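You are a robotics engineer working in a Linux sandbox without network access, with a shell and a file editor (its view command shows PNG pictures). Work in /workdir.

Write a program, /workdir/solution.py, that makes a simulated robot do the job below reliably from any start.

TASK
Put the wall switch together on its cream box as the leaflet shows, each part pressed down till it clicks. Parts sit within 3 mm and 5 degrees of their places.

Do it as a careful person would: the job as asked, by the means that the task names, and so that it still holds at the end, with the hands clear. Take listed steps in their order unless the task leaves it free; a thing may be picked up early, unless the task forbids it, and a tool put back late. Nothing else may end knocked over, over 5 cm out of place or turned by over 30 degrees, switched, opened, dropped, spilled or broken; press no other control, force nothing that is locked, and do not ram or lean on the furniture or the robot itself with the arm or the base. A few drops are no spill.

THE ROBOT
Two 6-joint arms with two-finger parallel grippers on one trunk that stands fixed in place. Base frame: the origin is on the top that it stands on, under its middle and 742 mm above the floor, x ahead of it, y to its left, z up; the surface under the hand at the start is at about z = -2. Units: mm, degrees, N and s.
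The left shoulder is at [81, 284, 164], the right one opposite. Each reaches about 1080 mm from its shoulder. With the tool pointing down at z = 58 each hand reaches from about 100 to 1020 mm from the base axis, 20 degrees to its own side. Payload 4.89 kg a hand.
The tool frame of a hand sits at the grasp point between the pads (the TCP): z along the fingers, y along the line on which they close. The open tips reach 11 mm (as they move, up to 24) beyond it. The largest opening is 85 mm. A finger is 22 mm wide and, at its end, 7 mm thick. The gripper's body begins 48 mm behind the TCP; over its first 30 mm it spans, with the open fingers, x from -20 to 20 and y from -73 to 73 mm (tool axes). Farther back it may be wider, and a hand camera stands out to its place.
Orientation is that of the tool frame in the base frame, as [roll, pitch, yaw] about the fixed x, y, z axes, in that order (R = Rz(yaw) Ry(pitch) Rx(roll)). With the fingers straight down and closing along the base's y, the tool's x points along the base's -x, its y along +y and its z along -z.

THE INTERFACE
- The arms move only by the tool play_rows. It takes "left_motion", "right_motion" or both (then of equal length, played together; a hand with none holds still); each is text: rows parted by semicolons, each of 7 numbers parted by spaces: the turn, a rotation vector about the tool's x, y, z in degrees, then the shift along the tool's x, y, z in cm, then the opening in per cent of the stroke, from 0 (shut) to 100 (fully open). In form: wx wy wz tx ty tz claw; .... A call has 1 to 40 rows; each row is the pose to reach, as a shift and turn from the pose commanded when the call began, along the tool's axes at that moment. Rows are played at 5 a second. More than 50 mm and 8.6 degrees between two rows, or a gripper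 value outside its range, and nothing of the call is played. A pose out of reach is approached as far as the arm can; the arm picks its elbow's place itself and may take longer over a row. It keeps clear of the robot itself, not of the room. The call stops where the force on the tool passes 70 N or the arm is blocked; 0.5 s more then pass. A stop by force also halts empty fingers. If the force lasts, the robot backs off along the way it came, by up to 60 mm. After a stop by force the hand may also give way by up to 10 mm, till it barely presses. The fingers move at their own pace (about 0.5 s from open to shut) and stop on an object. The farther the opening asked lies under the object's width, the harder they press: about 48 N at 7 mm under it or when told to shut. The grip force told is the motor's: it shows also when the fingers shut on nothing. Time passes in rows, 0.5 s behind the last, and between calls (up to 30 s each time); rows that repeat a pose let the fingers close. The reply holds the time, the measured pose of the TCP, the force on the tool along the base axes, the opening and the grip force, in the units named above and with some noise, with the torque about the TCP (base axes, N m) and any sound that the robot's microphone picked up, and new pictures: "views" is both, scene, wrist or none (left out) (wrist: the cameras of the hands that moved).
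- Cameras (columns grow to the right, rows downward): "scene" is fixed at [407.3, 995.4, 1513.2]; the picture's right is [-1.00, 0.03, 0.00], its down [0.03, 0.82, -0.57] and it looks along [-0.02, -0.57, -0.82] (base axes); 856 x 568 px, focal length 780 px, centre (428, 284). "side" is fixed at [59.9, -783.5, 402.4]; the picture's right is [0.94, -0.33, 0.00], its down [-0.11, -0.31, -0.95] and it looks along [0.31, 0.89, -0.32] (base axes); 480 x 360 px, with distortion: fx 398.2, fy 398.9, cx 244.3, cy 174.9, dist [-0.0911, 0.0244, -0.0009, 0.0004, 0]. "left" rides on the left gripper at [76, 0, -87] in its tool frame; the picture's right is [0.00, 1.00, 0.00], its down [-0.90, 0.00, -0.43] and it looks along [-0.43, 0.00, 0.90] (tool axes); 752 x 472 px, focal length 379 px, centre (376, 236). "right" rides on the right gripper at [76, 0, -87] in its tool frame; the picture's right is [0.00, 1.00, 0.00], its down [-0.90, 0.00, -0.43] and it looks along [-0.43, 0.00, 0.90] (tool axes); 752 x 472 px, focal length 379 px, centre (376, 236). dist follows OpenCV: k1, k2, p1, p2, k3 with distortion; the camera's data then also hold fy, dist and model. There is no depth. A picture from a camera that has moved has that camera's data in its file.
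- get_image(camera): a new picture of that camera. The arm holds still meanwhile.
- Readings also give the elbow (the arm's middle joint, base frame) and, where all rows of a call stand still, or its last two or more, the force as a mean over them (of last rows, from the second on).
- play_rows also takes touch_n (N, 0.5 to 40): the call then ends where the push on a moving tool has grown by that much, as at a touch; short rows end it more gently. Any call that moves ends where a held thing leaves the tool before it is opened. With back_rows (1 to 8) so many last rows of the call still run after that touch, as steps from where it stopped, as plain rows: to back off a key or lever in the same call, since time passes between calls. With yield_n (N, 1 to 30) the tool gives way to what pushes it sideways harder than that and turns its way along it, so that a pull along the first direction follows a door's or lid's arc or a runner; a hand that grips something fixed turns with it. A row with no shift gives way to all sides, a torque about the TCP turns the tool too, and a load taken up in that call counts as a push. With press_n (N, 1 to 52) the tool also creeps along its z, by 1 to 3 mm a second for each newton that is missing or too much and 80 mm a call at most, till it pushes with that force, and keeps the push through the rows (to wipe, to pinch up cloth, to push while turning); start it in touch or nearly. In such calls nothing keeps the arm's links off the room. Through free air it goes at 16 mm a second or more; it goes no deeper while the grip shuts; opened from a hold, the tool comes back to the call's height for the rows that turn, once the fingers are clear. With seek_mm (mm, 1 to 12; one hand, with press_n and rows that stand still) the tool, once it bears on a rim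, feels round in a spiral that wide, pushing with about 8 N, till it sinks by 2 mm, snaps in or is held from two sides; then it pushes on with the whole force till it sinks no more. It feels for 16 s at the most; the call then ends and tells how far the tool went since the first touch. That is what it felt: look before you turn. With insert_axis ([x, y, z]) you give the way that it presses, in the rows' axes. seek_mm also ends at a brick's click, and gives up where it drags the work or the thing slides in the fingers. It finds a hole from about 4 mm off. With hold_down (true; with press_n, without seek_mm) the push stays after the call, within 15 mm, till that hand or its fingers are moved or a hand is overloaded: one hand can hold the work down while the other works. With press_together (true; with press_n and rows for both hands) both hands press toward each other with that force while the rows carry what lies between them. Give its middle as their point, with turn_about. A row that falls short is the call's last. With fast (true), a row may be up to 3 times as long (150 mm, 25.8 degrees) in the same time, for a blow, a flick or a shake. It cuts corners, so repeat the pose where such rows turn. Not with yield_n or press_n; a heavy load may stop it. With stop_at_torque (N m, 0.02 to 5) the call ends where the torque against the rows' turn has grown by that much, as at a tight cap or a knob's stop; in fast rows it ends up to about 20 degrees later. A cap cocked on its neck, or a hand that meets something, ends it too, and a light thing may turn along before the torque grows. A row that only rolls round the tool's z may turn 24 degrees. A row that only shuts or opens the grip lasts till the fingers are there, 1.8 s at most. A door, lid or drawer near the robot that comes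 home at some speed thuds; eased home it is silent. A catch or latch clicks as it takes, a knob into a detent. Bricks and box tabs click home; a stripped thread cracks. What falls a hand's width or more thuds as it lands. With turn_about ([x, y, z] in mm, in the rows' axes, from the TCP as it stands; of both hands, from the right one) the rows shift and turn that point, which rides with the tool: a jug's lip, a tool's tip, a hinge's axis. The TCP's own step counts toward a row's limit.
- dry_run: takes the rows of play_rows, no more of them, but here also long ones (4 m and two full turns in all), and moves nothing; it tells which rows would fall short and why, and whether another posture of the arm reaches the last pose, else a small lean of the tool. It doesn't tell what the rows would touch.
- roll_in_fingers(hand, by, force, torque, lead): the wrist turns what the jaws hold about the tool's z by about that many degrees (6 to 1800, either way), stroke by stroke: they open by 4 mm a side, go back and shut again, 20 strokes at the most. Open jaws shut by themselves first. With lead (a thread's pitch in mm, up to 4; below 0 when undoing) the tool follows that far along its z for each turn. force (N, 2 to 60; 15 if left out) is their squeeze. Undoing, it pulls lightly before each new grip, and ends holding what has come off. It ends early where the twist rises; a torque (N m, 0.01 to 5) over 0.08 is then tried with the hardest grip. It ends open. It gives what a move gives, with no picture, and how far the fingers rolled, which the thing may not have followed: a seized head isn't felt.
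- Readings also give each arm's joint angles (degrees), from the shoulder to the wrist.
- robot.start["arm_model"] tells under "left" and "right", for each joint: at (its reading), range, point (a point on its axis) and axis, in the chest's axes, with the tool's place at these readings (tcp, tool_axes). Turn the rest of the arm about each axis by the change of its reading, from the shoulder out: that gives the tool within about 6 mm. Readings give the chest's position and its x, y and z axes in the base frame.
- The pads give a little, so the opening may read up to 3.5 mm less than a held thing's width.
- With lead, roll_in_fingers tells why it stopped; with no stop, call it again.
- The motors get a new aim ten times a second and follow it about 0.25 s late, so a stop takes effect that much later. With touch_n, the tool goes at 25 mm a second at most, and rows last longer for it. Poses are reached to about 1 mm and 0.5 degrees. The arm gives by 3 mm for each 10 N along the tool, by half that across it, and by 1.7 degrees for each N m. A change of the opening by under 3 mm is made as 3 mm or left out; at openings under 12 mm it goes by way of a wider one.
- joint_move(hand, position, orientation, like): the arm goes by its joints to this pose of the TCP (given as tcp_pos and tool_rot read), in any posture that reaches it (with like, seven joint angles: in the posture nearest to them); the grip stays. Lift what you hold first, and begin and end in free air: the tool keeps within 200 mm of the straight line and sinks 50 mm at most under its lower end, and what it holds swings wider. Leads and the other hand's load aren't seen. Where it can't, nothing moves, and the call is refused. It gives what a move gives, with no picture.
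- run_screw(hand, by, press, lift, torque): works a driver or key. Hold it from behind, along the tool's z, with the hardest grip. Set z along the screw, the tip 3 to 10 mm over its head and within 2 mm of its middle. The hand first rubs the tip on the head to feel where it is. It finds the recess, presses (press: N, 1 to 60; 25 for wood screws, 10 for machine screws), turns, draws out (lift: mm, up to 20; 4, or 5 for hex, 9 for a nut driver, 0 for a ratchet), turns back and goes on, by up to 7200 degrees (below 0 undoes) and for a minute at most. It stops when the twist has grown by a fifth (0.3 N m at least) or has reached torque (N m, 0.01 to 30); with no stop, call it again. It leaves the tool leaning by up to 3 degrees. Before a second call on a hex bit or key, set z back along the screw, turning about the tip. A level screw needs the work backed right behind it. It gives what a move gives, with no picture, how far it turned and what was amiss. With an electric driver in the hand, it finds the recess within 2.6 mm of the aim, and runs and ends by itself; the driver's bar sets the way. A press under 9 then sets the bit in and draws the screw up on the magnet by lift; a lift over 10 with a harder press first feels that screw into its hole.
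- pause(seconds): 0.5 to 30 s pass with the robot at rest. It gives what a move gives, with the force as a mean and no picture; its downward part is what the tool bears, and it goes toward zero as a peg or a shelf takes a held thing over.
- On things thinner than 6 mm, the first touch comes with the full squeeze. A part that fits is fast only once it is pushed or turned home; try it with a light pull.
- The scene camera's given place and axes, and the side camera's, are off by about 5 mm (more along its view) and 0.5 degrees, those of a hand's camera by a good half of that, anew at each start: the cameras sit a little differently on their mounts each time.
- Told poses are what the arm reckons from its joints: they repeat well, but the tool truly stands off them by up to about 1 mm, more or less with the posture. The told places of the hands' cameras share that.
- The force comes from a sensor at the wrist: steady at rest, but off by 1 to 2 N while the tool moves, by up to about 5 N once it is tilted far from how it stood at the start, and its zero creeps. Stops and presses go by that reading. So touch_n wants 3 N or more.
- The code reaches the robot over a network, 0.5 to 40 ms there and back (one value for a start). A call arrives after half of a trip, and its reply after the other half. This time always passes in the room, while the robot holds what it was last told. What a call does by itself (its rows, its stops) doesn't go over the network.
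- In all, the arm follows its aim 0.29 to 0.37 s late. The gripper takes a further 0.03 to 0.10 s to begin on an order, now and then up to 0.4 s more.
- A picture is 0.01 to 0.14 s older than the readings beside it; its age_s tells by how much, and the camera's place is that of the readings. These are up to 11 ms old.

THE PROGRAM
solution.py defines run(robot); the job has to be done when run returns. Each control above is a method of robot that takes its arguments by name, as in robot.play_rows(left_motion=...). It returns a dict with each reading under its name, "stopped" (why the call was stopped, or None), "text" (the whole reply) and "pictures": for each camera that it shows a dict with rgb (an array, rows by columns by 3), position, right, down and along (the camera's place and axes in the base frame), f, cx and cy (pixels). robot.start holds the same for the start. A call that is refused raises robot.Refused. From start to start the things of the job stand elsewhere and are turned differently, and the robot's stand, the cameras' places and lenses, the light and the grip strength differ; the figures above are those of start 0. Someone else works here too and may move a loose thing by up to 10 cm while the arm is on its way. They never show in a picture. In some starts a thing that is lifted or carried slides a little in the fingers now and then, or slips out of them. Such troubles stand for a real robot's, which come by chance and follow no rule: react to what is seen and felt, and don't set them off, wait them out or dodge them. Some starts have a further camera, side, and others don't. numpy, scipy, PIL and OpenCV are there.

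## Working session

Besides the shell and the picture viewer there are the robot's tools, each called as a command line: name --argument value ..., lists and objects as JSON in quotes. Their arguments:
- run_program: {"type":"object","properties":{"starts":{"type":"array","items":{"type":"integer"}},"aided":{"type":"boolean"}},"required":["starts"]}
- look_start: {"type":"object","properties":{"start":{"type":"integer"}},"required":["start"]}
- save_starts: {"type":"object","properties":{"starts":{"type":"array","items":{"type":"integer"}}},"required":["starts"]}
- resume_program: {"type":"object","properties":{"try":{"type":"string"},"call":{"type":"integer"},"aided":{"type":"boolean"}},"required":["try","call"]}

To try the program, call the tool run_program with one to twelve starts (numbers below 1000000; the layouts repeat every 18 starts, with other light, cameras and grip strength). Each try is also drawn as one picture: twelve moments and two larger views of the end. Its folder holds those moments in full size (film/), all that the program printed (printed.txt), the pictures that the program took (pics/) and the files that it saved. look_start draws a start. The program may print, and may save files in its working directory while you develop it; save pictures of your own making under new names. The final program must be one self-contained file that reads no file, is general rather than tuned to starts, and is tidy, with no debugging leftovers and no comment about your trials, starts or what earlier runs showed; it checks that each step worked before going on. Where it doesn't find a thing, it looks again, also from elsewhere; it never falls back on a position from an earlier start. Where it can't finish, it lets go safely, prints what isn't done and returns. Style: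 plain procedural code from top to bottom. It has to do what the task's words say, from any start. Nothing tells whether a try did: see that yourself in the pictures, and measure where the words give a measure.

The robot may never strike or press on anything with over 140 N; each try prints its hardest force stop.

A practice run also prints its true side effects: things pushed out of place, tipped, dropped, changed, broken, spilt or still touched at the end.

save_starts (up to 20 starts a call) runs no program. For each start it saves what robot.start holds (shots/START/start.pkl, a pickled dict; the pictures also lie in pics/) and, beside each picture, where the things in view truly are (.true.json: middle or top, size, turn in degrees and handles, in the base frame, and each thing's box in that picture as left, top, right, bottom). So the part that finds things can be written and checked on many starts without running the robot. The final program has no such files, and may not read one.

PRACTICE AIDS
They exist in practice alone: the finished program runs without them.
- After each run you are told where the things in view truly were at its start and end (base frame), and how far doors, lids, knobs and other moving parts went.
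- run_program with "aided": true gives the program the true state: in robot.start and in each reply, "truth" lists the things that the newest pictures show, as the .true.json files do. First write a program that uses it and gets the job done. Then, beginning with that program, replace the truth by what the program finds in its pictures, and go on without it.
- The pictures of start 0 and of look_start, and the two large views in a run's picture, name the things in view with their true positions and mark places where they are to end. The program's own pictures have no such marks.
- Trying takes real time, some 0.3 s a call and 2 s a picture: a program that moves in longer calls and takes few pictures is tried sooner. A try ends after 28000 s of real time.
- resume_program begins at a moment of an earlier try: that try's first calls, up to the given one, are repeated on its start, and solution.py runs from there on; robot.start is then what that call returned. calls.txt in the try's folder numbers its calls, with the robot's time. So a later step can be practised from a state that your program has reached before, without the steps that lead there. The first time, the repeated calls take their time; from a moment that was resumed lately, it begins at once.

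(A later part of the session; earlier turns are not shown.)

```bash
cd /workdir && wc -l dev/src/*.py && cat dev/build.sh && cat dev/src/80_moving.py
```

```text
   80 dev/src/10_geometry.py
  135 dev/src/20_shapes.py
   83 dev/src/40_arm.py
  255 dev/src/50_vision.py
  105 dev/src/60_finding.py
  221 dev/src/70_planning.py
  260 dev/src/80_moving.py
  191 dev/src/90_task.py
 1330 total
#!/bin/bash
cd /workdir && cat dev/src/*.py "$@" > solution.py && python3 -c "import ast;ast.parse(open('solution.py').read())" && wc -l solution.py


# ---------------------------------------------------------------- moving and feeling

HOVER = 55.0
GIVE = 0.36  # mm that the arm yields for each newton that it presses with


def here(job):
    return tool_pose(job["reading"], job["hand"])


def read(job, name):
    return job["reading"][job["hand"] + "_" + name]


def note(job, reply):
    """Keeps a reply's readings and counts the clicks heard."""
    job["reading"] = {**job["reading"], **reply}
    job["clicks"] += any(sound in str(reply.get("heard")) for sound in ("snap", "click"))


def motion(job, start, poses):
    """The rows that take the working hand from start through these poses."""
    claw = np.clip(100 * job["width"] / OPEN, 0, 100)
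    rows = [(*turn_of(step), *step[:3, 3] / 10, claw) for step in inv(start) @ poses]
    return {job["hand"] + "_motion": "; ".join(" ".join("%.4f" % value for value in row) for row in rows)}


def play(job, poses, rehearse=False, **options):
    """Takes the working hand through poses. Tells why it didn't get through them, or None if it did."""
    rows, stopped = [here(job)], None
    for place in poses:
        rows += line(rows[-1], place, 46, 8.3)
    while len(rows) > 1 and not stopped:
        count = 1
        while count < min(40, len(rows) - 1) and apart(rows[0], rows[count])[1] < 150:
            count += 1
        order, rows = motion(job, rows[0], rows[1:count + 1]), rows[count:]
        if rehearse and "would fall short: row" in job["robot"].dry_run(**order)["text"]:
            return "out of reach"
        note(job, job["robot"].play_rows(**order, **options))
        stopped = job["reading"]["stopped"]
    return stopped


def set_width(job, width):
    job["width"] = min(width, OPEN)
    play(job, [here(job)] * 4)


def feel_to(job, goal, step=5.0):
    """Moves straight toward a pose, the slower the shorter the step. Tells whether a touch ended the move."""
    return bool(play(job, line(here(job), goal, step, step) + [goal], touch_n=5))


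def check_hold(job):
    """Makes sure that the part in the hand, if there is one, is still between the fingers."""
    hold = job["held"]
    if hold and abs(read(job, "gripper_width") - hold["width"]) > 4:
        job["held"] = None
        hold["part"]["place"] = here(job) @ inv(hold["tool"])
        hold["part"]["place"][2, 3] = job["bench"] + 15
        raise RuntimeError("the %s is not in the fingers" % hold["part"]["kind"])


def room_for(job):
    """What the working arm has to keep clear of as things stand, and the points of the part that it carries."""
    hand, hold = job["hand"], job["held"]
    solids = surroundings(job, joints_of(job["reading"], OTHER[hand]), hand, hold and hold["part"])
    return solids, apply(inv(hold["tool"]), SHAPES[hold["part"]["kind"]]["skin"]) if hold else None


def detours(start, goal):
    """Lists of poses to go by on the way from start to goal, the short ways first."""
    yield []
    for rise in (0, 35, 80, 140, 220):
        top = max(start[2, 3], goal[2, 3]) + rise
        yield [shifted(start, rise * UP), shifted(goal, rise * UP)]
        yield [shifted(end, (top - end[2, 3]) * UP) for end in (start, goal)]
    random = np.random.default_rng(0)
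    for middle in scattered(pose(at=(250, 0, 300)) @ DOWN, (20, 20, 120, 130, 400, 130), 200):
        first, last = (shifted(end, random.uniform((-50, -50, 10), (50, 50, 130))) for end in (start, goal))
        yield [first, middle, last]


def clear_ways(job, goal):
    """Ways for the working hand to a pose on which it stays well away from everything."""
    hand, start, (solids, load) = job["hand"], here(job), room_for(job)
    for detour in detours(start, goal):
        corners = [joints_of(job["reading"], hand)] + [posture(job, hand, place) for place in detour + [goal]]
        if any(corner is None for corner in corners):
            continue
        way = [place for a, b in zip(corners, corners[1:]) if np.abs(a - b).max() > 0.3 for place in swing(hand, a, b)]
        leeways = [min(np.dot(apart(place, end), (1, 2)) for end in (start, goal)) for place in way]
        if all(leeway < 15 or is_clear(job, solids, hand, place, job["width"], min(14, leeway / 4), load)
               for place, leeway in zip(way, leeways)):
            yield way + [goal]


def travel(job, goal):
    """Takes the working hand through free air to a pose, and makes sure that it got there."""
    for attempt in range(5):
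        for way in list(itertools.islice(clear_ways(job, goal), 1 + attempt ** 2))[-1:]:
            play(job, way, rehearse=True)
        check_hold(job)
        if max(apart(here(job), goal)) < 4:
            return
    joints = arm_inverse(job["hand"], goal)
    if joints is not None:
        job["refused"][job["hand"]].append(joints)
    raise RuntimeError("the %s hand finds no way to %s" % (job["hand"], goal[:3, 3].round()))


def use(job, hand):
    """Makes a hand the working one, with the other one parked."""
    job["width"] = OPEN
    if hand != job["hand"]:
        travel(job, arm_forward(job["hand"], PARKED)[0])
        job["hand"] = hand


def press(job, unloaded, most, clicks):
    """Pushes down ever harder, till a new click or till that force, and eases off. Tells how low the hand came."""
    for _ in range(18):
        missing = most - (read(job, "ft_force")[2] - unloaded)
        if job["clicks"] > clicks or missing < 2:
            break
        play(job, [shifted(here(job), -np.clip(missing * GIVE, 1.5, 3) * UP)] * 2)
    lowest, force = here(job)[2, 3], read(job, "ft_force")[2] - unloaded
    if force > 3:
        play(job, [shifted(here(job), GIVE * force * UP)] * 2)
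    return lowest


def let_go(job, gap):
    """Opens the fingers by so much either side and draws the hand up and away."""
    job["held"] = None
    set_width(job, read(job, "gripper_width") + 2 * gap)
    play(job, line(here(job), backed_off(here(job), HOVER), 12))


# ---------------------------------------------------------------- looking about

CAMERA, GAZE = np.array([76.0, 0, -87]), np.array([-0.43, 0, 0.903])
SURVEY = [(300, 400, 350), (220, 290, 350), (300, 180, 350), (220, 60, 350)]


def snap(job):
    note(job, job["robot"].get_image(camera=job["hand"]))
    return job["reading"]


def glance(job):
    return make_view(job, job["hand"], snap(job))


def viewpoint(job, target, distance, earlier):
    """A pose from which the working hand's camera sees a point well, from another side than in the earlier views."""
    hand, solids, options = job["hand"], room_for(job)[0], []
    for yaw, pitch, roll in itertools.product(range(0, 360, 15), (-14, 0, 12, 25, 42), (0, -22, 22)):
        turn = yawed(yaw) @ pose((roll, pitch, 0)) @ DOWN
        tool, gaze = shifted(turn, target - apply(turn, CAMERA + distance * GAZE)), apply(turn, GAZE)
        joints = posture(job, hand, tool)
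        if joints is not None and all(angle_between(gaze, view["place"][:3, 2]) > 28 for view in earlier):
            slant = max(0, angle_between(gaze, -UP) - 30)
            options.append((strain(joints, joints_of(job["reading"], hand)) + lean_of(tool) / 10 + slant / 3, tool))
    options.sort(key=lambda option: option[0])
    sight = np.linspace(CAMERA, CAMERA + (distance - 65) * GAZE, 14)
    for load, (_, tool) in itertools.product((sight, None), options):
        if is_clear(job, solids, hand, tool, OPEN, 16, load):
            return tool
    return None


def look_at(job, target, distance=185):
    """Views of a point from two sides, taken by the working hand or, if that can't get there, by the other one."""
    if viewpoint(job, target, distance, []) is None:
        use(job, OTHER[job["hand"]])
    job["width"], views = OPEN, []
    for _ in range(2):
        tool = viewpoint(job, target, distance, views)
        if tool is not None:
            travel(job, tool)
            views.append(glance(job))
    return views


def survey(job):
    """Views of the whole bench from high up, from new places each time. The first ones calibrate the cameras."""
    views, level = [], pose((0, 25, 0)) @ DOWN
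    aside = np.random.default_rng(job["surveys"]).uniform(-1, 1, 3) * (50, 60, 30) * bool(job["surveys"])
    job["surveys"] += 1
    for hand in (job["hand"], OTHER[job["hand"]]):
        use(job, hand)
        job["width"], readings = OPEN, []
        for eye in (SURVEY + aside) * (1, HANDS[hand], 1):
            tool = shifted(level, eye - apply(level, CAMERA))
            if is_clear(job, room_for(job)[0], hand, tool, OPEN, 5):
                travel(job, tool)
                readings.append(snap(job))
        if hand not in job["mount"]:
            pictures = [reading["pictures"][hand] for reading in readings]
            job["mount"][hand] = find_mount(pictures, tool_pose(readings[-1], hand))[0]
            job["colours"][hand] = learn_colours(pictures)
        views += [make_view(job, hand, reading) for reading in readings]
    return views


def assembly(job):
    """The shape of the box with the parts that are in it so far."""
    pieces = [("box", np.eye(4))] + job["done"]
    blocks, lines = (np.vstack([DRAWINGS[kind][k] + seat[:3, 3] for kind, seat in pieces]) for k in (1, 2))
    return make_shape(None, blocks, lines[~ray_hits(lines.mean(1), UP, blocks, -0.6, 0, 1e4)])


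def find_fixtures(job, views):
    """Finds the board, the box and the leaflet in a survey, and measures the first two from close by."""
    board, board_score = find_board(views)
    job["bench"] = board[2, 3] - 8
    box, box_score = search(SHAPES["box"], views, [board @ pose(at=(0, 0, 36))], (0, 0, 0.5, 1, 1, 1), 2, 1)
    leaflet, leaflet_score = find_leaflet(job, without(views, clouds_of([("box", box)])))
    if min(board_score, box_score, leaflet_score) < 0.35:
        raise RuntimeError("the board, its box and the leaflet don't all show")
    job.update(board=board, box=box, leaflet=leaflet)
    close = look_at(job, box[:3, 3])
    job["box"] = search(SHAPES["box"], close, scattered(box, (0, 0, 1, 4, 4, 5), 600), (0, 0, 0.3, 1, 1, 1), 3, 10)[0]
    close = without(close, clouds_of(built(job)))
    job["board"] = search(SHAPES["board"], close, scattered(board, (0, 0, 0, 3, 3, 5), 300), (0, 0, 0.1, 1, 1, 1), 3, 5)[0]
    job["bench"] = job["board"][2, 3] - 8


def missing(job):
    """The kinds of the parts that are neither in the box nor known to lie anywhere, the large ones first."""
    kinds = [kind for kind, _ in STEPS[len(job["done"]):]]
    for part in job["loose"]:
        kinds.remove(part["kind"])
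    return sorted(kinds, key=list(RESTS).index)


def review(job, views, wanted=None):
    """Brings the list of loose parts up to date with what these views show."""
    views = without(views, clouds_of(built(job)) + fixed_clouds(job["board"], job["leaflet"]))
    for part in sorted(job["loose"], key=lambda part: part is wanted):
        kind, shape, others = part["kind"], SHAPES[part["kind"]], [other for other in job["loose"] if other is not part]
        own = without(views, clouds_of((other["kind"], other["place"]) for other in others))
        if part is wanted:
            part["place"], score = hunt(job, kind, own, part["place"])
        elif any(sample(view["free"], pixels(view, apply(inv(view["place"]) @ part["place"], [shape["skin"]]))).mean() > 0.9
                 for view in own):
            place, score = search(shape, own, scattered(part["place"], 2 * small_steps(kind), 400), small_steps(kind), 3, 5)
            part["place"] = right_way_round(kind, own, place)
        else:
            continue
        if score < SURE:
            job["loose"] = others
    for kind in missing(job):
        place, score = hunt(job, kind, without(views, clouds_of((part["kind"], part["place"]) for part in job["loose"])))
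        if score > SURE:
            job["loose"].append({"kind": kind, "place": place, "setbacks": 0})
```

```bash
cd /workdir && cat dev/src/90_task.py dev/exp_c.py dev/debug.py
```

```text
# ---------------------------------------------------------------- the job

# The leaflet's steps: each part with the place of its middle, from the middle of the box's top.
STEPS = [("frame", (0, 0, -5)), ("mechanism", (-24, 0, -5)), ("mechanism", (24, 0, -5)), ("outlet", (0, 0, -1.5)),
         ("rocker", (-24, 0, 12)), ("rocker", (24, 0, 12)), ("cover", (0, 0, 7))]
# Where shut fingers can press on the parts that are open in the middle, and how the hand is turned for it.
PRESS_SPOTS = {"frame": [(12, 0, 0), (-12, 0, 0)], "cover": [(0, 31.5, 0), (0, -31.5, 0), (46, 0, 90), (-46, 0, 90)]}


def get_ready(job):
    """Brings both hands, high up, to their own sides of the bench."""
    for job["hand"] in HANDS:
        play(job, [shifted(here(job), max(0, 330 - here(job)[2, 3]) * UP)])
    for job["hand"] in HANDS:
        travel(job, pose(at=(270, 330 * HANDS[job["hand"]], 340)) @ DOWN)
    use(job, "left")


def find_part(job, kind, seat):
    """A loose part of this kind, measured from close by with the hand that is to take it."""
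    for _ in range(6):
        parts = [part for part in job["loose"] if part["kind"] == kind]
        if not parts:
            views = survey(job)
            if job["box"] is None:
                find_fixtures(job, views)
            review(job, views)
            continue
        part = min(parts, key=lambda part: (part["setbacks"] // 2, part["place"][2, 2] < 0.8))
        hold, last_seen = plan(job, part, part["place"], seat), part["place"][:3, 3]
        use(job, hold["hand"] if hold else job["hand"])
        review(job, look_at(job, last_seen), part)
        if any(part is other for other in job["loose"]) and norm(part["place"][:3, 3] - last_seen) < 30:
            return part
        if kind in missing(job):
            review(job, look_at(job, last_seen, 300))
    raise LookupError("no %s is to be seen" % kind)


def pick_up(job, part, hold):
    """Takes a part in the planned way, after a last look that it still lies there."""
    kind, job["width"] = part["kind"], hold["opening"]
    travel(job, backed_off(part["place"] @ hold["tool"], HOVER))
    others = built(job) + [(other["kind"], other["place"]) for other in job["loose"] if other is not part]
    views = without([glance(job)], clouds_of(others))
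    place, score = search(SHAPES[kind], views, [part["place"]], small_steps(kind) / 4, 3, 1)
    if score < 0.6 * SURE or apart(place, part["place"])[0] > 4:
        raise RuntimeError("the %s is no longer where it was" % kind)
    tool = part["place"] @ hold["tool"]
    if feel_to(job, tool) and apart(here(job), tool)[0] > 3:
        raise RuntimeError("the fingers met something on their way to the %s" % kind)
    set_width(job, hold["width"] - 9)
    job["held"] = {**hold, "part": part}
    check_hold(job)
    play(job, line(here(job), backed_off(tool, HOVER), 10))
    check_hold(job)


def lay_down(job, place):
    """Sets the part in the hand down at a place, by touch."""
    part, tool = job["held"]["part"], place @ job["held"]["tool"]
    travel(job, backed_off(tool, HOVER))
    unloaded = read(job, "ft_force")[2]
    if not feel_to(job, shifted(tool, 7 * UP)):
        feel_to(job, shifted(tool, -8 * UP), 1.5)
    check_hold(job)
    press(job, unloaded, 4, job["clicks"])
    part["place"] = here(job) @ inv(job["held"]["tool"])
    let_go(job, 6)


def measure_hold(job, view):
    """Measures how the part sits between the fingers: about as before, unless it clearly has slid."""
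    hold, steps = job["held"], np.array([0, 1, 0, 0.8, 0.6, 0.8])
    shape, before = {**SHAPES[hold["part"]["kind"]], "colour": None}, inv(hold["tool"])
    views = [{**view, "place": inv(here(job)) @ view["place"]}]
    stayed, score = search(shape, views, scattered(before, 2.5 * steps, 1000), steps, 2, 15)
    slid, other_score = search(shape, views, scattered(shifted(before, 4 * UP), (0, 22, 0, 9, 1.5, 9), 5000), steps, 4)
    hold["tool"] = inv(slid if other_score > score + 0.03 else stayed)


def line_up(job, seat):
    """Brings the part in the hand exactly above its seat, going by pictures that show both."""
    hold, shape, views = job["held"], assembly(job), []
    kind = hold["part"]["kind"]
    free = shape["corners"][:, 2].max() - apply(seat, SHAPES[kind]["corners"])[:, 2].min()
    travel(job, shifted(job["box"] @ seat @ hold["tool"], HOVER * UP))
    for height in (free + 8, free + 2):
        view = glance(job)
        measure_hold(job, view)
        views += without([view], clouds_of([(kind, here(job) @ inv(hold["tool"]))]), 2)
        starts = np.concatenate([[job["box"]], scattered(job["box"], (0, 0, 1.5, 3, 3, 2), 500)])
        job["box"] = search(shape, views, starts, (0, 0, 0.3, 1, 1, 1), 3, 10)[0]
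        feel_to(job, shifted(job["box"] @ seat @ hold["tool"], height * UP))
        check_hold(job)


def press_home(job, kind, seat, clicks):
    """Presses a part that lies in its seat with the shut fingers, till it clicks."""
    top = SHAPES[kind]["corners"][:, 2].max()
    for x, y, yaw in PRESS_SPOTS.get(kind, [(0, 0, 0)]):
        if job["clicks"] > clicks:
            break
        job["width"], solids = 0, room_for(job)[0]
        tools = [job["box"] @ seat @ yawed(yaw + turn, (x, y, top + fingertip(0))) @ DOWN for turn in (0, 180)]
        tools = [tool for tool in tools if can_reach_in(job, solids, job["hand"], shifted(tool, 8 * UP), 0, 0)]
        if tools:
            tool = min(tools, key=lambda tool: apart(tool, here(job))[1])
            travel(job, shifted(tool, 25 * UP))
            unloaded = read(job, "ft_force")[2]
            feel_to(job, shifted(tool, -3 * UP), 2)
            press(job, unloaded, 56, clicks)
            play(job, line(here(job), shifted(tool, HOVER * UP), 15))


def set_in(job, seat):
    """Lowers the lined-up part, and feels for the opening if it lands on the rim. Tells whether it sank into place."""
    tool, unloaded, clicks = job["box"] @ seat @ job["held"]["tool"], read(job, "ft_force")[2], job["clicks"]
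    feel_to(job, shifted(tool, -2 * UP), 1.5)
    for seek in (0, 2.5, 4):
        if seek:
            play(job, [here(job)] * 3, press_n=10, seek_mm=seek, insert_axis=(-here(job)[2, :3]).tolist())
        check_hold(job)
        if press(job, unloaded, 10, clicks) < tool[2, 3] + 4 or job["clicks"] > clicks:
            press(job, unloaded, 26, clicks)
            return True
    feel_to(job, shifted(here(job), 30 * UP))
    return False


def put_in(job, seat):
    """Sets the part in the hand into its seat and presses it down till it clicks."""
    part, clicks = job["held"]["part"], job["clicks"]
    kind, seat = part["kind"], seat_for(job, part, job["held"], seat)
    for _ in range(2):
        line_up(job, seat)
        if set_in(job, seat):
            break
    else:
        raise RuntimeError("the %s doesn't go into its place" % kind)
    part["place"] = job["box"] @ seat
    let_go(job, 4)
    press_home(job, kind, seat, clicks)
    if job["clicks"] == clicks:
        raise RuntimeError("the %s didn't click" % kind)
    job["done"].append((kind, seat))
    job["loose"] = [other for other in job["loose"] if other is not part]


def get_clear(job):
    """Lays down what the hand holds and takes the hand up into free air."""
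    feel_to(job, backed_off(here(job), np.clip(150 - here(job)[2, 3], 1, HOVER)))
    if job["held"]:
        lay_down(job, job["held"]["part"]["place"])


def install(job, kind, seat):
    """Gets a part of this kind into its seat, turning it upright first if need be. Starts anew after a setback."""
    for _ in range(12):
        part = None
        try:
            part = find_part(job, kind, seat)
            hold = plan(job, part, part["place"], seat)
            if hold is None:
                raise RuntimeError("there is no way to take hold of the %s" % kind)
            pick_up(job, part, hold)
            if "via" not in hold:
                return put_in(job, seat)
            lay_down(job, hold["via"])
        except (RuntimeError, job["robot"].Refused) as setback:
            print("Trying again:", setback)
            if part:
                part["setbacks"] += 1
            get_clear(job)
    raise RuntimeError("too many setbacks with the " + kind)


def run(robot):
    job = {"robot": robot, "reading": robot.start, "hand": "left", "width": OPEN, "held": None, "clicks": 0,
           "refused": {hand: [] for hand in HANDS}, "mount": {}, "colours": {}, "surveys": 0,
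           "box": None, "loose": [], "done": []}
    try:
        get_ready(job)
        for kind, middle in STEPS:
            install(job, kind, pose(at=middle))
            print("The %s clicked into place." % kind)
    except (RuntimeError, LookupError, robot.Refused) as trouble:
        print("Giving up: %s. Not put in: %s." % (trouble, ", ".join(kind for kind, _ in STEPS[len(job["done"]):])))
    get_clear(job)

np.set_printoptions(precision=1, suppress=True, linewidth=220)
def run(robot):
    job = {"robot": robot, "reading": robot.start, "hand": "left", "width": 65.6, "held": None, "clicks": 0}
    def say(tag): print(tag, read(job,'tcp_pos'), read(job,'ft_force'), read(job,'gripper_width'), read(job,'grasp_force'), job['clicks'], (job['reading']['stopped'] or '')[30:60])
    say('start'); C=here(job)
    if W:
        let_go(job,4); set_width(job,W)
        T=shifted(C,UP*(8+fingertip(W)-fingertip(74.6))); print(T[2,3])
        feel_to(job,shifted(T,8*UP)); feel_to(job,shifted(T,-2*UP),1.5); say('touch')
    for k in range(12):
        play(job,[shifted(here(job),-2.5*UP)]*2); say(k)
        if job['clicks'] or read(job,'ft_force')[2]>55: break
    for k in range(3):
        if read(job,'ft_force')[2]<52: play(job,[shifted(here(job),-2.5*UP)]*2); say('more')
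    robot.get_image(camera='left')
W=47


# ======== dev-only logging
import pickle as _pk, time as _tm, copy as _cp, traceback as _tb
np.set_printoptions(precision=1, suppress=True, linewidth=220)
_D = {"snaps": [], "n": 0, "job": None, "log": open("log.txt", "w"), "where": []}
_NAME={'cover':'cover plate','frame':'support frame','outlet':'slim outlet insert','mechanism':'switch mechanism','rocker':'rocker key','box':'surface box'}
def _log(*a): print(*a, file=_D["log"], flush=True)
def _fmt(T): return "%s y%.1f t%.1f" % (T[:3, 3], yaw_of(T), angle_between(T[:3, 2], UP))
_note = note
def note(job, reply):
    _note(job, reply); _D["job"] = job; _D["n"] += 1
    if not reply.get("pictures"):
        _log("    %6.1f %s" % (reply["clock"], "/".join(_D["where"][-2:])), job["hand"][0], read(job, "tcp_pos"), read(job, "tool_rot"), read(job, "ft_force"), read(job, "gripper_width"), read(job, "grasp_force"), reply.get("heard", ""), (reply["stopped"] or "")[-60:])
_snap = snap
def snap(job):
    r = _snap(job)
    state = _cp.deepcopy({k: v for k, v in job.items() if k not in ("robot", "reading")})
    _D["snaps"].append(dict(where=list(_D["where"]), job=state, reading={k: v for k, v in r.items() if k != "pictures"}))
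    _log("    PIC", len(_D["snaps"]) - 1)
    return r
def _wrap(name, after=None):
    f = globals()[name]
    def g(*a, **k):
        _D["where"].append(name); t = _tm.process_time()
        try: r = f(*a, **k)
        except Exception as e:
            if name in ("pick_up", "put_in", "lay_down", "find_part", "get_clear"): _log("FAIL", name, repr(e))
            raise
        finally: _D["where"].pop()
        if after: _log(name, after(r, *a, **k), "(%.1fs)" % (_tm.process_time() - t))
        return r
    globals()[name] = g
def _err(kind, T):
    L = [o for s in _D["snaps"][-1:] for o in s["reading"].get("truth", []) if o["name"] == _NAME.get(kind)]
    if not L: return ""
    o = min(L, key=lambda o: norm(T[:3, 3] - o["centre"]))
    return " err %s tilt %s" % (T[:3, 3] - o["centre"], o["tilt"])
def _kind(shape): return next((k for k, s in SHAPES.items() if s["blocks"] is shape["blocks"]), "other")
for _n in "travel feel_to press set_width let_go look_at survey find_part pick_up lay_down line_up press_home set_in put_in get_clear review".split(): _wrap(_n)
_wrap("search", lambda r, shape, *a, **k: "%s %s %.2f %s%s" % (_D["where"][-1:], _kind(shape), r[1], _fmt(r[0]), _err(_kind(shape), r[0]) if "measure_hold" not in _D["where"] else ""))
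_mh = measure_hold
def measure_hold(job, *a):
    b = inv(job["held"]["tool"]); _D["where"].append("measure_hold")
    try: r = _mh(job, *a)
    finally: _D["where"].pop()
    n = inv(job["held"]["tool"])
    _log("HOLD", job["held"]["part"]["kind"], "shift", n[:3, 3] - b[:3, 3], "turn", turn_of(n @ inv(b)))
    return r
_plan = plan
def plan(job, part, place, seat, *a):
    t = _tm.process_time(); h = _plan(job, part, place, seat, *a)
    if not a: _log("PLAN", part["kind"], _fmt(place), h and (h["hand"], h["width"], h["opening"], round(lean_of(place @ h["tool"])), h["tool"][:3, 3], _fmt(h["via"]) if "via" in h else "final"), "(%.1fs)" % (_tm.process_time() - t))
    return h
_press = press
def press(job, unloaded, most, c):
    z = _press(job, unloaded, most, c)
    if "put_in" in _D["where"]:
        kind, at = STEPS[len(job["done"])]; seat = job["box"] @ pose(at=at)
        goal = (seat @ job["held"]["tool"])[2, 3] if job["held"] else seat[2, 3] + SHAPES[kind]["corners"][:, 2].max() + fingertip(0)
        _log("PRESS", kind, "held" if job["held"] else "shut", most, "proud %.1f" % (z - goal), "clicks", job["clicks"])
    return z
_let_go = let_go
def let_go(job, *a):
    if 0:
        _D["where"].append("seated"); snap(job); _D["where"].pop()
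    return _let_go(job, *a)
_EXTRA = True
_run = run
def run(robot):
    t = _tm.time()
    try: _run(robot)
    except Exception: _log(_tb.format_exc()); print(_tb.format_exc()[-600:])
    job = _D["job"]
    try:
        if _EXTRA and job["box"] is not None and not job["held"]: _D["where"].append("end"); look_at(job, job["box"][:3, 3])
    except Exception: pass
    _pk.dump(_D["snaps"], open("snaps.pkl", "wb"))
    print("clock %.0f real %.0f cpu %.0f calls %d pics %d" % (job["reading"]["clock"], _tm.time() - t, _tm.process_time(), _D["n"], len(_D["snaps"])))
```

```bash
cd /workdir && cat dev/src/10_geometry.py dev/src/20_shapes.py dev/src/40_arm.py
```

```text
"""Puts the wall switch together: frame, two mechanisms, outlet, two rockers, cover.

Lengths are in mm, angles in degrees, poses are 4 x 4 matrices in the base frame.
"""
import functools
import itertools

import cv2
import numpy as np
from scipy.spatial.transform import Rotation

# ---------------------------------------------------------------- geometry

UP = np.array([0.0, 0.0, 1.0])
SIDES = (1, -1)
inv = np.linalg.inv
norm = np.linalg.norm


def pose(turn=(0, 0, 0), at=(0, 0, 0)):
    """A pose from a rotation (vector or matrix) and a position."""
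    turn = np.asarray(turn, float)
    result = np.eye(4)
    result[:3, :3] = turn if turn.ndim == 2 else cv2.Rodrigues(np.radians(turn))[0]
    result[:3, 3] = at
    return result


def yawed(angle, at=(0, 0, 0)):
    return pose((0, 0, angle), at)


def shifted(place, by):
    return pose(at=by) @ place


def apply(place, points):
    return np.asarray(points, float) @ place[:3, :3].T + place[:3, 3]


def turn_of(place):
    return Rotation.from_matrix(place[:3, :3]).as_rotvec(degrees=True)


def yaw_of(place):
    return np.degrees(np.arctan2(place[1, 0], place[0, 0]))


def angle_between(a, b):
    return np.degrees(np.arccos(np.clip(np.dot(a, b), -1, 1)))


def apart(a, b):
    """Distance and angle between two poses."""
    cosine = (np.sum(a[:3, :3] * b[:3, :3]) - 1) / 2
    return norm(a[:3, 3] - b[:3, 3]), np.degrees(np.arccos(np.clip(cosine, -1, 1)))


def line(start, end, step=40.0, turn_step=8.0):
    """Poses along the straight way from start (left out) to end."""
    distance, angle = apart(start, end)
    count = max(1, int(np.ceil(max(distance / step, angle / turn_step))))
    turn, shift = turn_of(inv(start) @ end), end[:3, 3] - start[:3, 3]
    return [shifted(start @ pose(turn * k / count), shift * k / count) for k in range(1, count + 1)]


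def grid(*axes):
    return np.array(list(itertools.product(*axes)), float)


def block(size_x, size_y, low, high, x=0.0, y=0.0):
    """An upright cuboid as its two extreme corners."""
    return [(x - size_x / 2, y - size_y / 2, low), (x + size_x / 2, y + size_y / 2, high)]


def block_skin(corners, spacing):
    """Points spread over a cuboid's surface."""
    low, high = np.array(corners, float)
    points = grid(*[np.linspace(a, b, int(np.ceil((b - a) / spacing)) + 1) for a, b in zip(low, high)])
    return points[(np.isclose(points, low) | np.isclose(points, high)).any(1)]


# ---------------------------------------------------------------- shapes of the things

def outline(size_x, size_y, z, cut=1.0, x=0.0, y=0.0):
    """The four sides of a level rectangle, each shortened by cut at both ends."""
    a, b = size_x / 2, size_y / 2
    return ([[(x - a + cut, y + s * b, z), (x + a - cut, y + s * b, z)] for s in SIDES]
            + [[(x + s * a, y - b + cut, z), (x + s * a, y + b - cut, z)] for s in SIDES])


def cage(size_x, size_y, low, high):
    """The twelve edges of a cuboid."""
    posts = [[(x, y, low + 1), (x, y, high - 1)] for x, y in grid(SIDES, SIDES) * (size_x / 2, size_y / 2)]
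    return outline(size_x, size_y, low) + outline(size_x, size_y, high) + posts


def ring(outer_x, outer_y, inner_x, inner_y, low, high):
    """Four cuboids round a rectangular hole."""
    return ([block((outer_x - inner_x) / 2, outer_y, low, high, x=s * (outer_x + inner_x) / 4) for s in SIDES]
            + [block(outer_x, (outer_y - inner_y) / 2, low, high, y=s * (outer_y + inner_y) / 4) for s in SIDES])


def terminals(z):
    """The edges of the three square terminals on either side of a module."""
    squares = [outline(4.3, 4.3, 10 * s, 0.4, z, y) for s in SIDES for y in (-11, 0, 11)]
    return [[point[::-1] for point in side] for square in squares for side in square]


def ray_hits(points, toward, blocks, grow, start=0.0, end=1.0):
    """Whether each stretch from points + start * toward to points + end * toward meets one of the cuboids."""
    blocks = np.asarray(blocks, float)
    margin = np.maximum(grow, -0.4 * (blocks[:, 1] - blocks[:, 0]))
    toward = np.where(np.abs(toward) < 1e-9, 1e-9, toward).reshape(-1, 1, 3)
    first = (blocks[:, 0] - margin - points[:, None]) / toward
    second = (blocks[:, 1] + margin - points[:, None]) / toward
    enter, leave = np.minimum(first, second).max(2), np.maximum(first, second).min(2)
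    return ((enter < leave) & (leave > start) & (enter < end)).any(1)


def thinned(items, count):
    return items[np.random.default_rng(0).permutation(len(items))[:count]]


def sphere(count):
    """Evenly spread directions."""
    height = 1 - (2 * np.arange(count) + 1) / count
    angle, radius = 2.39996 * np.arange(count), np.sqrt(1 - height ** 2)
    return np.column_stack([radius * np.cos(angle), radius * np.sin(angle), height])


DIRECTIONS = sphere(400)
RAILS = ([(4, 44, 5, x, -18) for x in (106, 124, 161, 179)] + [(10, 85, 7, x, -5) for x in (240, 310)])
SOCKET = [(0, 17.9), (8.5, 13), (8.5, -13), (0, -17.9), (-8.5, -13), (-8.5, 13), (0, 17.9)]

# For each kind of thing: its colour, the cuboids it is made of, and the edges that a camera sees on it.
DRAWINGS = {
    "board": ("teal",
              [block(690, 110, -8, 0)] + ring(142.2, 98.6, 118, 74, 0, 10)
              + [block(width, length, 0, top, x, y) for width, length, top, x, y in RAILS],
              outline(690, 108, 0, 10) + outline(142.2, 98.6, 10)
              + [side for width, length, top, x, y in RAILS for side in outline(width, length, top, 1, x, y)]),
    "leaflet": ("white", [block(420, 297, -5, 0, y=148.5)], outline(420, 297, 0, 3, y=148.5)),
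    "box": (None, ring(116, 72, 78.5, 54.5, -36, 0) + [block(116, 72, -36, -33)],
            outline(116, 72, 0, 7) + outline(78.5, 54.5, 0)),
    "frame": ("black",
              ring(104, 58, 70.6, 45.7, 6.2, 8) + ring(76.4, 52.4, 70.6, 45.7, -7.5, 7)
              + [block(1.4, 47, -7.5, 7.5, x=12 * s) for s in SIDES],
              outline(103.9, 57.8, 7.7, 5) + outline(70.6, 45.7, 8) + outline(76.4, 52.4, -7, 2)
              + outline(70.6, 41, -7, 2)
              + [[(x, -20, z), (x, 20, z)] for x in (-12.7, -11.3, 11.3, 12.7) for z in (-7.2, 7.5)]),
    "mechanism": ("grey", [block(19, 38, -16, -3), block(22, 45, -4, 10)] + ring(22, 45, 12, 24, 8, 15.8),
                  cage(19.1, 37.7, -15.9, -3.9) + cage(21.7, 44.5, -3.8, 15.6) + outline(21.8, 44.6, 9.6)
                  + outline(12.7, 24.6, 15.6) + outline(7, 10, 9.8) + terminals(-10.7)),
    "outlet": ("white", [block(19, 38, -19.5, -7), block(22, 45, -7.8, 19.3)],
               cage(19.3, 37.8, -19.7, -7.8) + cage(21.8, 44.8, -7.7, 18.8) + terminals(-14.4)
               + [[(*a, 19.5), (*b, 19.5)] for a, b in zip(SOCKET, SOCKET[1:])]),
    "rocker": ("white", [block(12, 23, -6.5, 0), block(22, 45, -0.5, 6.2)],
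               cage(22, 44.8, -0.7, 5.2) + outline(20.1, 43.1, 6.5)
               + [side for s in SIDES for side in outline(8, 1.4, 6.5, 0.4, y=16 * s)]),
    "cover": ("white", ring(118, 74.2, 71.3, 45.8, -1.5, 5.8) + ring(118.4, 74.6, 114, 70, -6, 0),
              outline(118, 74.2, 5.5, 7) + outline(118.5, 74.6, -5.2, 7) + outline(71.3, 45.8, 5.5, 2)
              + outline(71.3, 45.8, -1.5, 2)),
}


def make_shape(colour, blocks, lines):
    """Sample points on, in and just round a thing, and from which directions each of them counts."""
    blocks, lines = np.array(blocks, float), np.array(lines, float)
    middle = (lines.max((0, 1)) + lines.min((0, 1))) / 2
    radius = norm(lines - middle, axis=2).max()
    edges = []
    for a, b in lines:
        count = max(2, int(norm(b - a) / (1 + radius / 100)))
        edges += [(a + (b - a) * (k + 0.5) / count, (b - a) / norm(b - a)) for k in range(count)]
    edges, gap = np.array(edges), 2.2 + radius / 80
    inset = np.minimum(gap, 0.45 * (blocks[:, 1] - blocks[:, 0]))
    inside = np.vstack([block_skin((low + by, high - by), gap * 1.2) for (low, high), by in zip(blocks, inset)])
    rim = np.vstack([block_skin((low - gap, high + gap), gap * 1.2) for low, high in blocks])
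    few, inside, rim = thinned(edges, 260), thinned(inside, 90), thinned(rim, 700)
    clear = np.array([~ray_hits(rim, toward, blocks, gap / 2, -1e4, 1e4) for toward in DIRECTIONS])
    useful = np.argsort(-clear.sum(0))[:110]
    shown = np.array([~ray_hits(few[:, 0], toward, blocks, -0.6, 0, 1e4) for toward in DIRECTIONS])
    return {"colour": colour, "blocks": blocks, "middle": middle, "radius": radius,
            "edges": edges, "along": few[:, 1].astype(np.float32),
            "corners": np.vstack([block_skin(corners, 1e4) for corners in blocks]),
            "skin": np.vstack([block_skin(corners, 4 + radius / 15) for corners in blocks]),
            "samples": np.vstack([few[:, 0], inside, rim[useful]]).astype(np.float32),
            "splits": np.cumsum([0, len(few), len(inside)]),
            "counts": np.hstack([shown, np.ones((len(DIRECTIONS), len(inside))), clear[:, useful]]).astype(np.float32)}


def fingertip(width):
    """How far the fingertips reach beyond the TCP at an opening."""
    return np.sqrt(57.15 ** 2 - (width / 2 - 5.3) ** 2) - 32.8


def hand_blocks(width):
    """The gripper with its camera as cuboids in the tool frame, the fingers first."""
    tip = fingertip(width)
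    finger = [(22, 0, 6.5, tip - 38, tip - 2.5), (17, 0, 6.5, tip - 4, tip), (15, 6.5, 10.5, tip - 40, tip - 6.5),
              (15, 10.5, 13.5, tip - 40, tip - 12), (15, 0, 15, tip - 56, tip - 38), (15, 15, 21, tip - 58, tip - 42),
              (27, 19, 34, tip - 62, tip - 44), (36, 0, 14, -88, tip - 50), (27, 19, 66 - 0.4 * width, -95, tip - 60)]
    fingers = [block(across, outer - inner, low, high, y=s * (width + inner + outer) / 2)
               for across, inner, outer, low, high in finger for s in SIDES]
    return fingers + [block(39, 86, -96, -50), block(76, 76, -150, -94), block(27, 42, -124, -80, x=-44),
                      block(36, 16, -128, -98, x=48), block(44, 36, -122, -78, x=83)]


SHAPES = {kind: make_shape(*drawing) for kind, drawing in DRAWINGS.items()}

# The robot's fixed parts: the plates under the arms, and the foot, plate and post of the mast between them.
STAND = [(np.eye(4), [block(202, 194, -12, 1, 60, 420 * s) for s in SIDES]
          + [block(110, 62, -12, 50), block(62, 110, -12, 50), block(90, 90, -12, 86), block(146, 56, 82, 108)]),
         (pose((0, -15, 0), (0, 0, 100)), [block(40, 40, 0, 900)])]
# ---------------------------------------------------------------- the arms

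HANDS = {"left": 1, "right": -1}
OTHER = {"left": "right", "right": "left"}
SHOULDER = np.array([60.0, 420.0, 164.0])
UPPER_ARM, FOREARM, WRIST_ASIDE, WRIST_LINK, TOOL_LENGTH = 425.0, 392.0, 134.0, 100.0, 242.1
JOINT_LOW = np.array([-120, -85, 12, -50, 22, -170])
JOINT_HIGH = np.array([130, 100, 156, 235, 158, 170])
PARKED = np.array([55.0, -38, 88, 50, 90, 55])
DOWN = pose((0, 180, 0))
OPEN = 85.2


def arm_axes(hand, heading):
    """The arm's pivot, the level direction it points in, and the direction of its offset."""
    side = HANDS[hand]
    cos, sin = np.cos(heading), np.sin(heading)
    return SHOULDER * (1, side, 1), np.array([cos, -side * sin, 0]), np.array([-sin, -side * cos, 0])


def arm_forward(hand, joints):
    """The tool's pose at these joint angles, and the links as (start, end, radius)."""
    q = np.radians(joints)
    pivot, ahead, aside = arm_axes(hand, q[0])
    elbow = pivot + UPPER_ARM * (np.sin(q[1]) * ahead + np.cos(q[1]) * UP)
    wrist = elbow + FOREARM * (np.sin(q[1] + q[2]) * ahead + np.cos(q[1] + q[2]) * UP)
    dip = q[1] + q[2] - q[3]
    link = np.cos(dip) * ahead - np.sin(dip) * UP
    tool_z = np.cos(q[4]) * aside - np.sin(q[4]) * (np.sin(dip) * ahead + np.cos(dip) * UP)
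    tool_x = -np.cos(q[5]) * link + HANDS[hand] * np.sin(q[5]) * np.cross(tool_z, link)
    bend = wrist + WRIST_ASIDE * aside
    flange = bend + WRIST_LINK * link
    tool = pose(np.column_stack([tool_x, np.cross(tool_z, tool_x), tool_z]), flange + TOOL_LENGTH * tool_z)
    links = [(pivot - 120 * UP, pivot + 10 * UP, 68), (pivot, pivot + 150 * aside, 66),
             (pivot + 138 * aside, elbow + 138 * aside, 58), (elbow + 150 * aside, elbow, 64),
             (elbow, wrist, 46), (wrist - 10 * aside, bend, 48), (bend - 15 * link, flange, 48),
             (flange - 20 * tool_z, flange + 130 * tool_z, 44)]
    return tool, links


def arm_inverse(hand, tool):
    """The joint angles for a tool pose, elbow up, or None if it is out of easy reach."""
    side = HANDS[hand]
    tool_x, tool_z = tool[:3, 0], tool[:3, 2]
    flange = tool[:3, 3] - TOOL_LENGTH * tool_z - SHOULDER * (1, side, 1)
    radius = np.hypot(flange[0], flange[1])
    if radius < WRIST_ASIDE + 20:
        return None
    heading = np.arctan2(-side * flange[1], flange[0]) - np.arcsin(WRIST_ASIDE / radius)
    _, ahead, aside = arm_axes(hand, heading)
    dip = np.arctan2(-tool_z @ ahead, -tool_z[2])
    link = np.cos(dip) * ahead - np.sin(dip) * UP
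    wrist = flange - WRIST_LINK * link
    out, height = wrist @ ahead, wrist[2]
    cosine = (out ** 2 + height ** 2 - UPPER_ARM ** 2 - FOREARM ** 2) / (2 * UPPER_ARM * FOREARM)
    if abs(cosine) > 1:
        return None
    elbow = np.arccos(cosine)
    lift = np.arctan2(out, height) - np.arctan2(FOREARM * np.sin(elbow), UPPER_ARM + FOREARM * cosine)
    roll = np.arctan2(-side * tool[:3, 1] @ link, -tool_x @ link)
    joints = np.degrees([heading, lift, elbow, lift + elbow - dip, np.arccos(tool_z @ aside), roll])
    return joints if ((joints > JOINT_LOW) & (joints < JOINT_HIGH)).all() else None


def swing(hand, start, end):
    """Tool poses along the way on which all joints turn evenly from start to end."""
    count = int(np.abs((end - start) * (1, 1, 1, 0.5, 0.5, 0.25)).max()) + 2
    fine = [arm_forward(hand, start + (end - start) * k / count)[0] for k in range(count + 1)]
    poses = [fine[0]]
    for before, here in zip(fine[1:], fine[2:]):
        distance, angle = apart(poses[-1], here)
        if distance > 44 or angle > 8:
            poses.append(before)
    return poses[1:] + [fine[-1]]


def tool_pose(reading, hand):
    turn = Rotation.from_euler("xyz", reading[hand + "_tool_rot"], degrees=True)
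    return pose(turn.as_matrix(), reading[hand + "_tcp_pos"])


def joints_of(reading, hand):
    return np.delete(reading[hand + "_joint angles"], 2)
```

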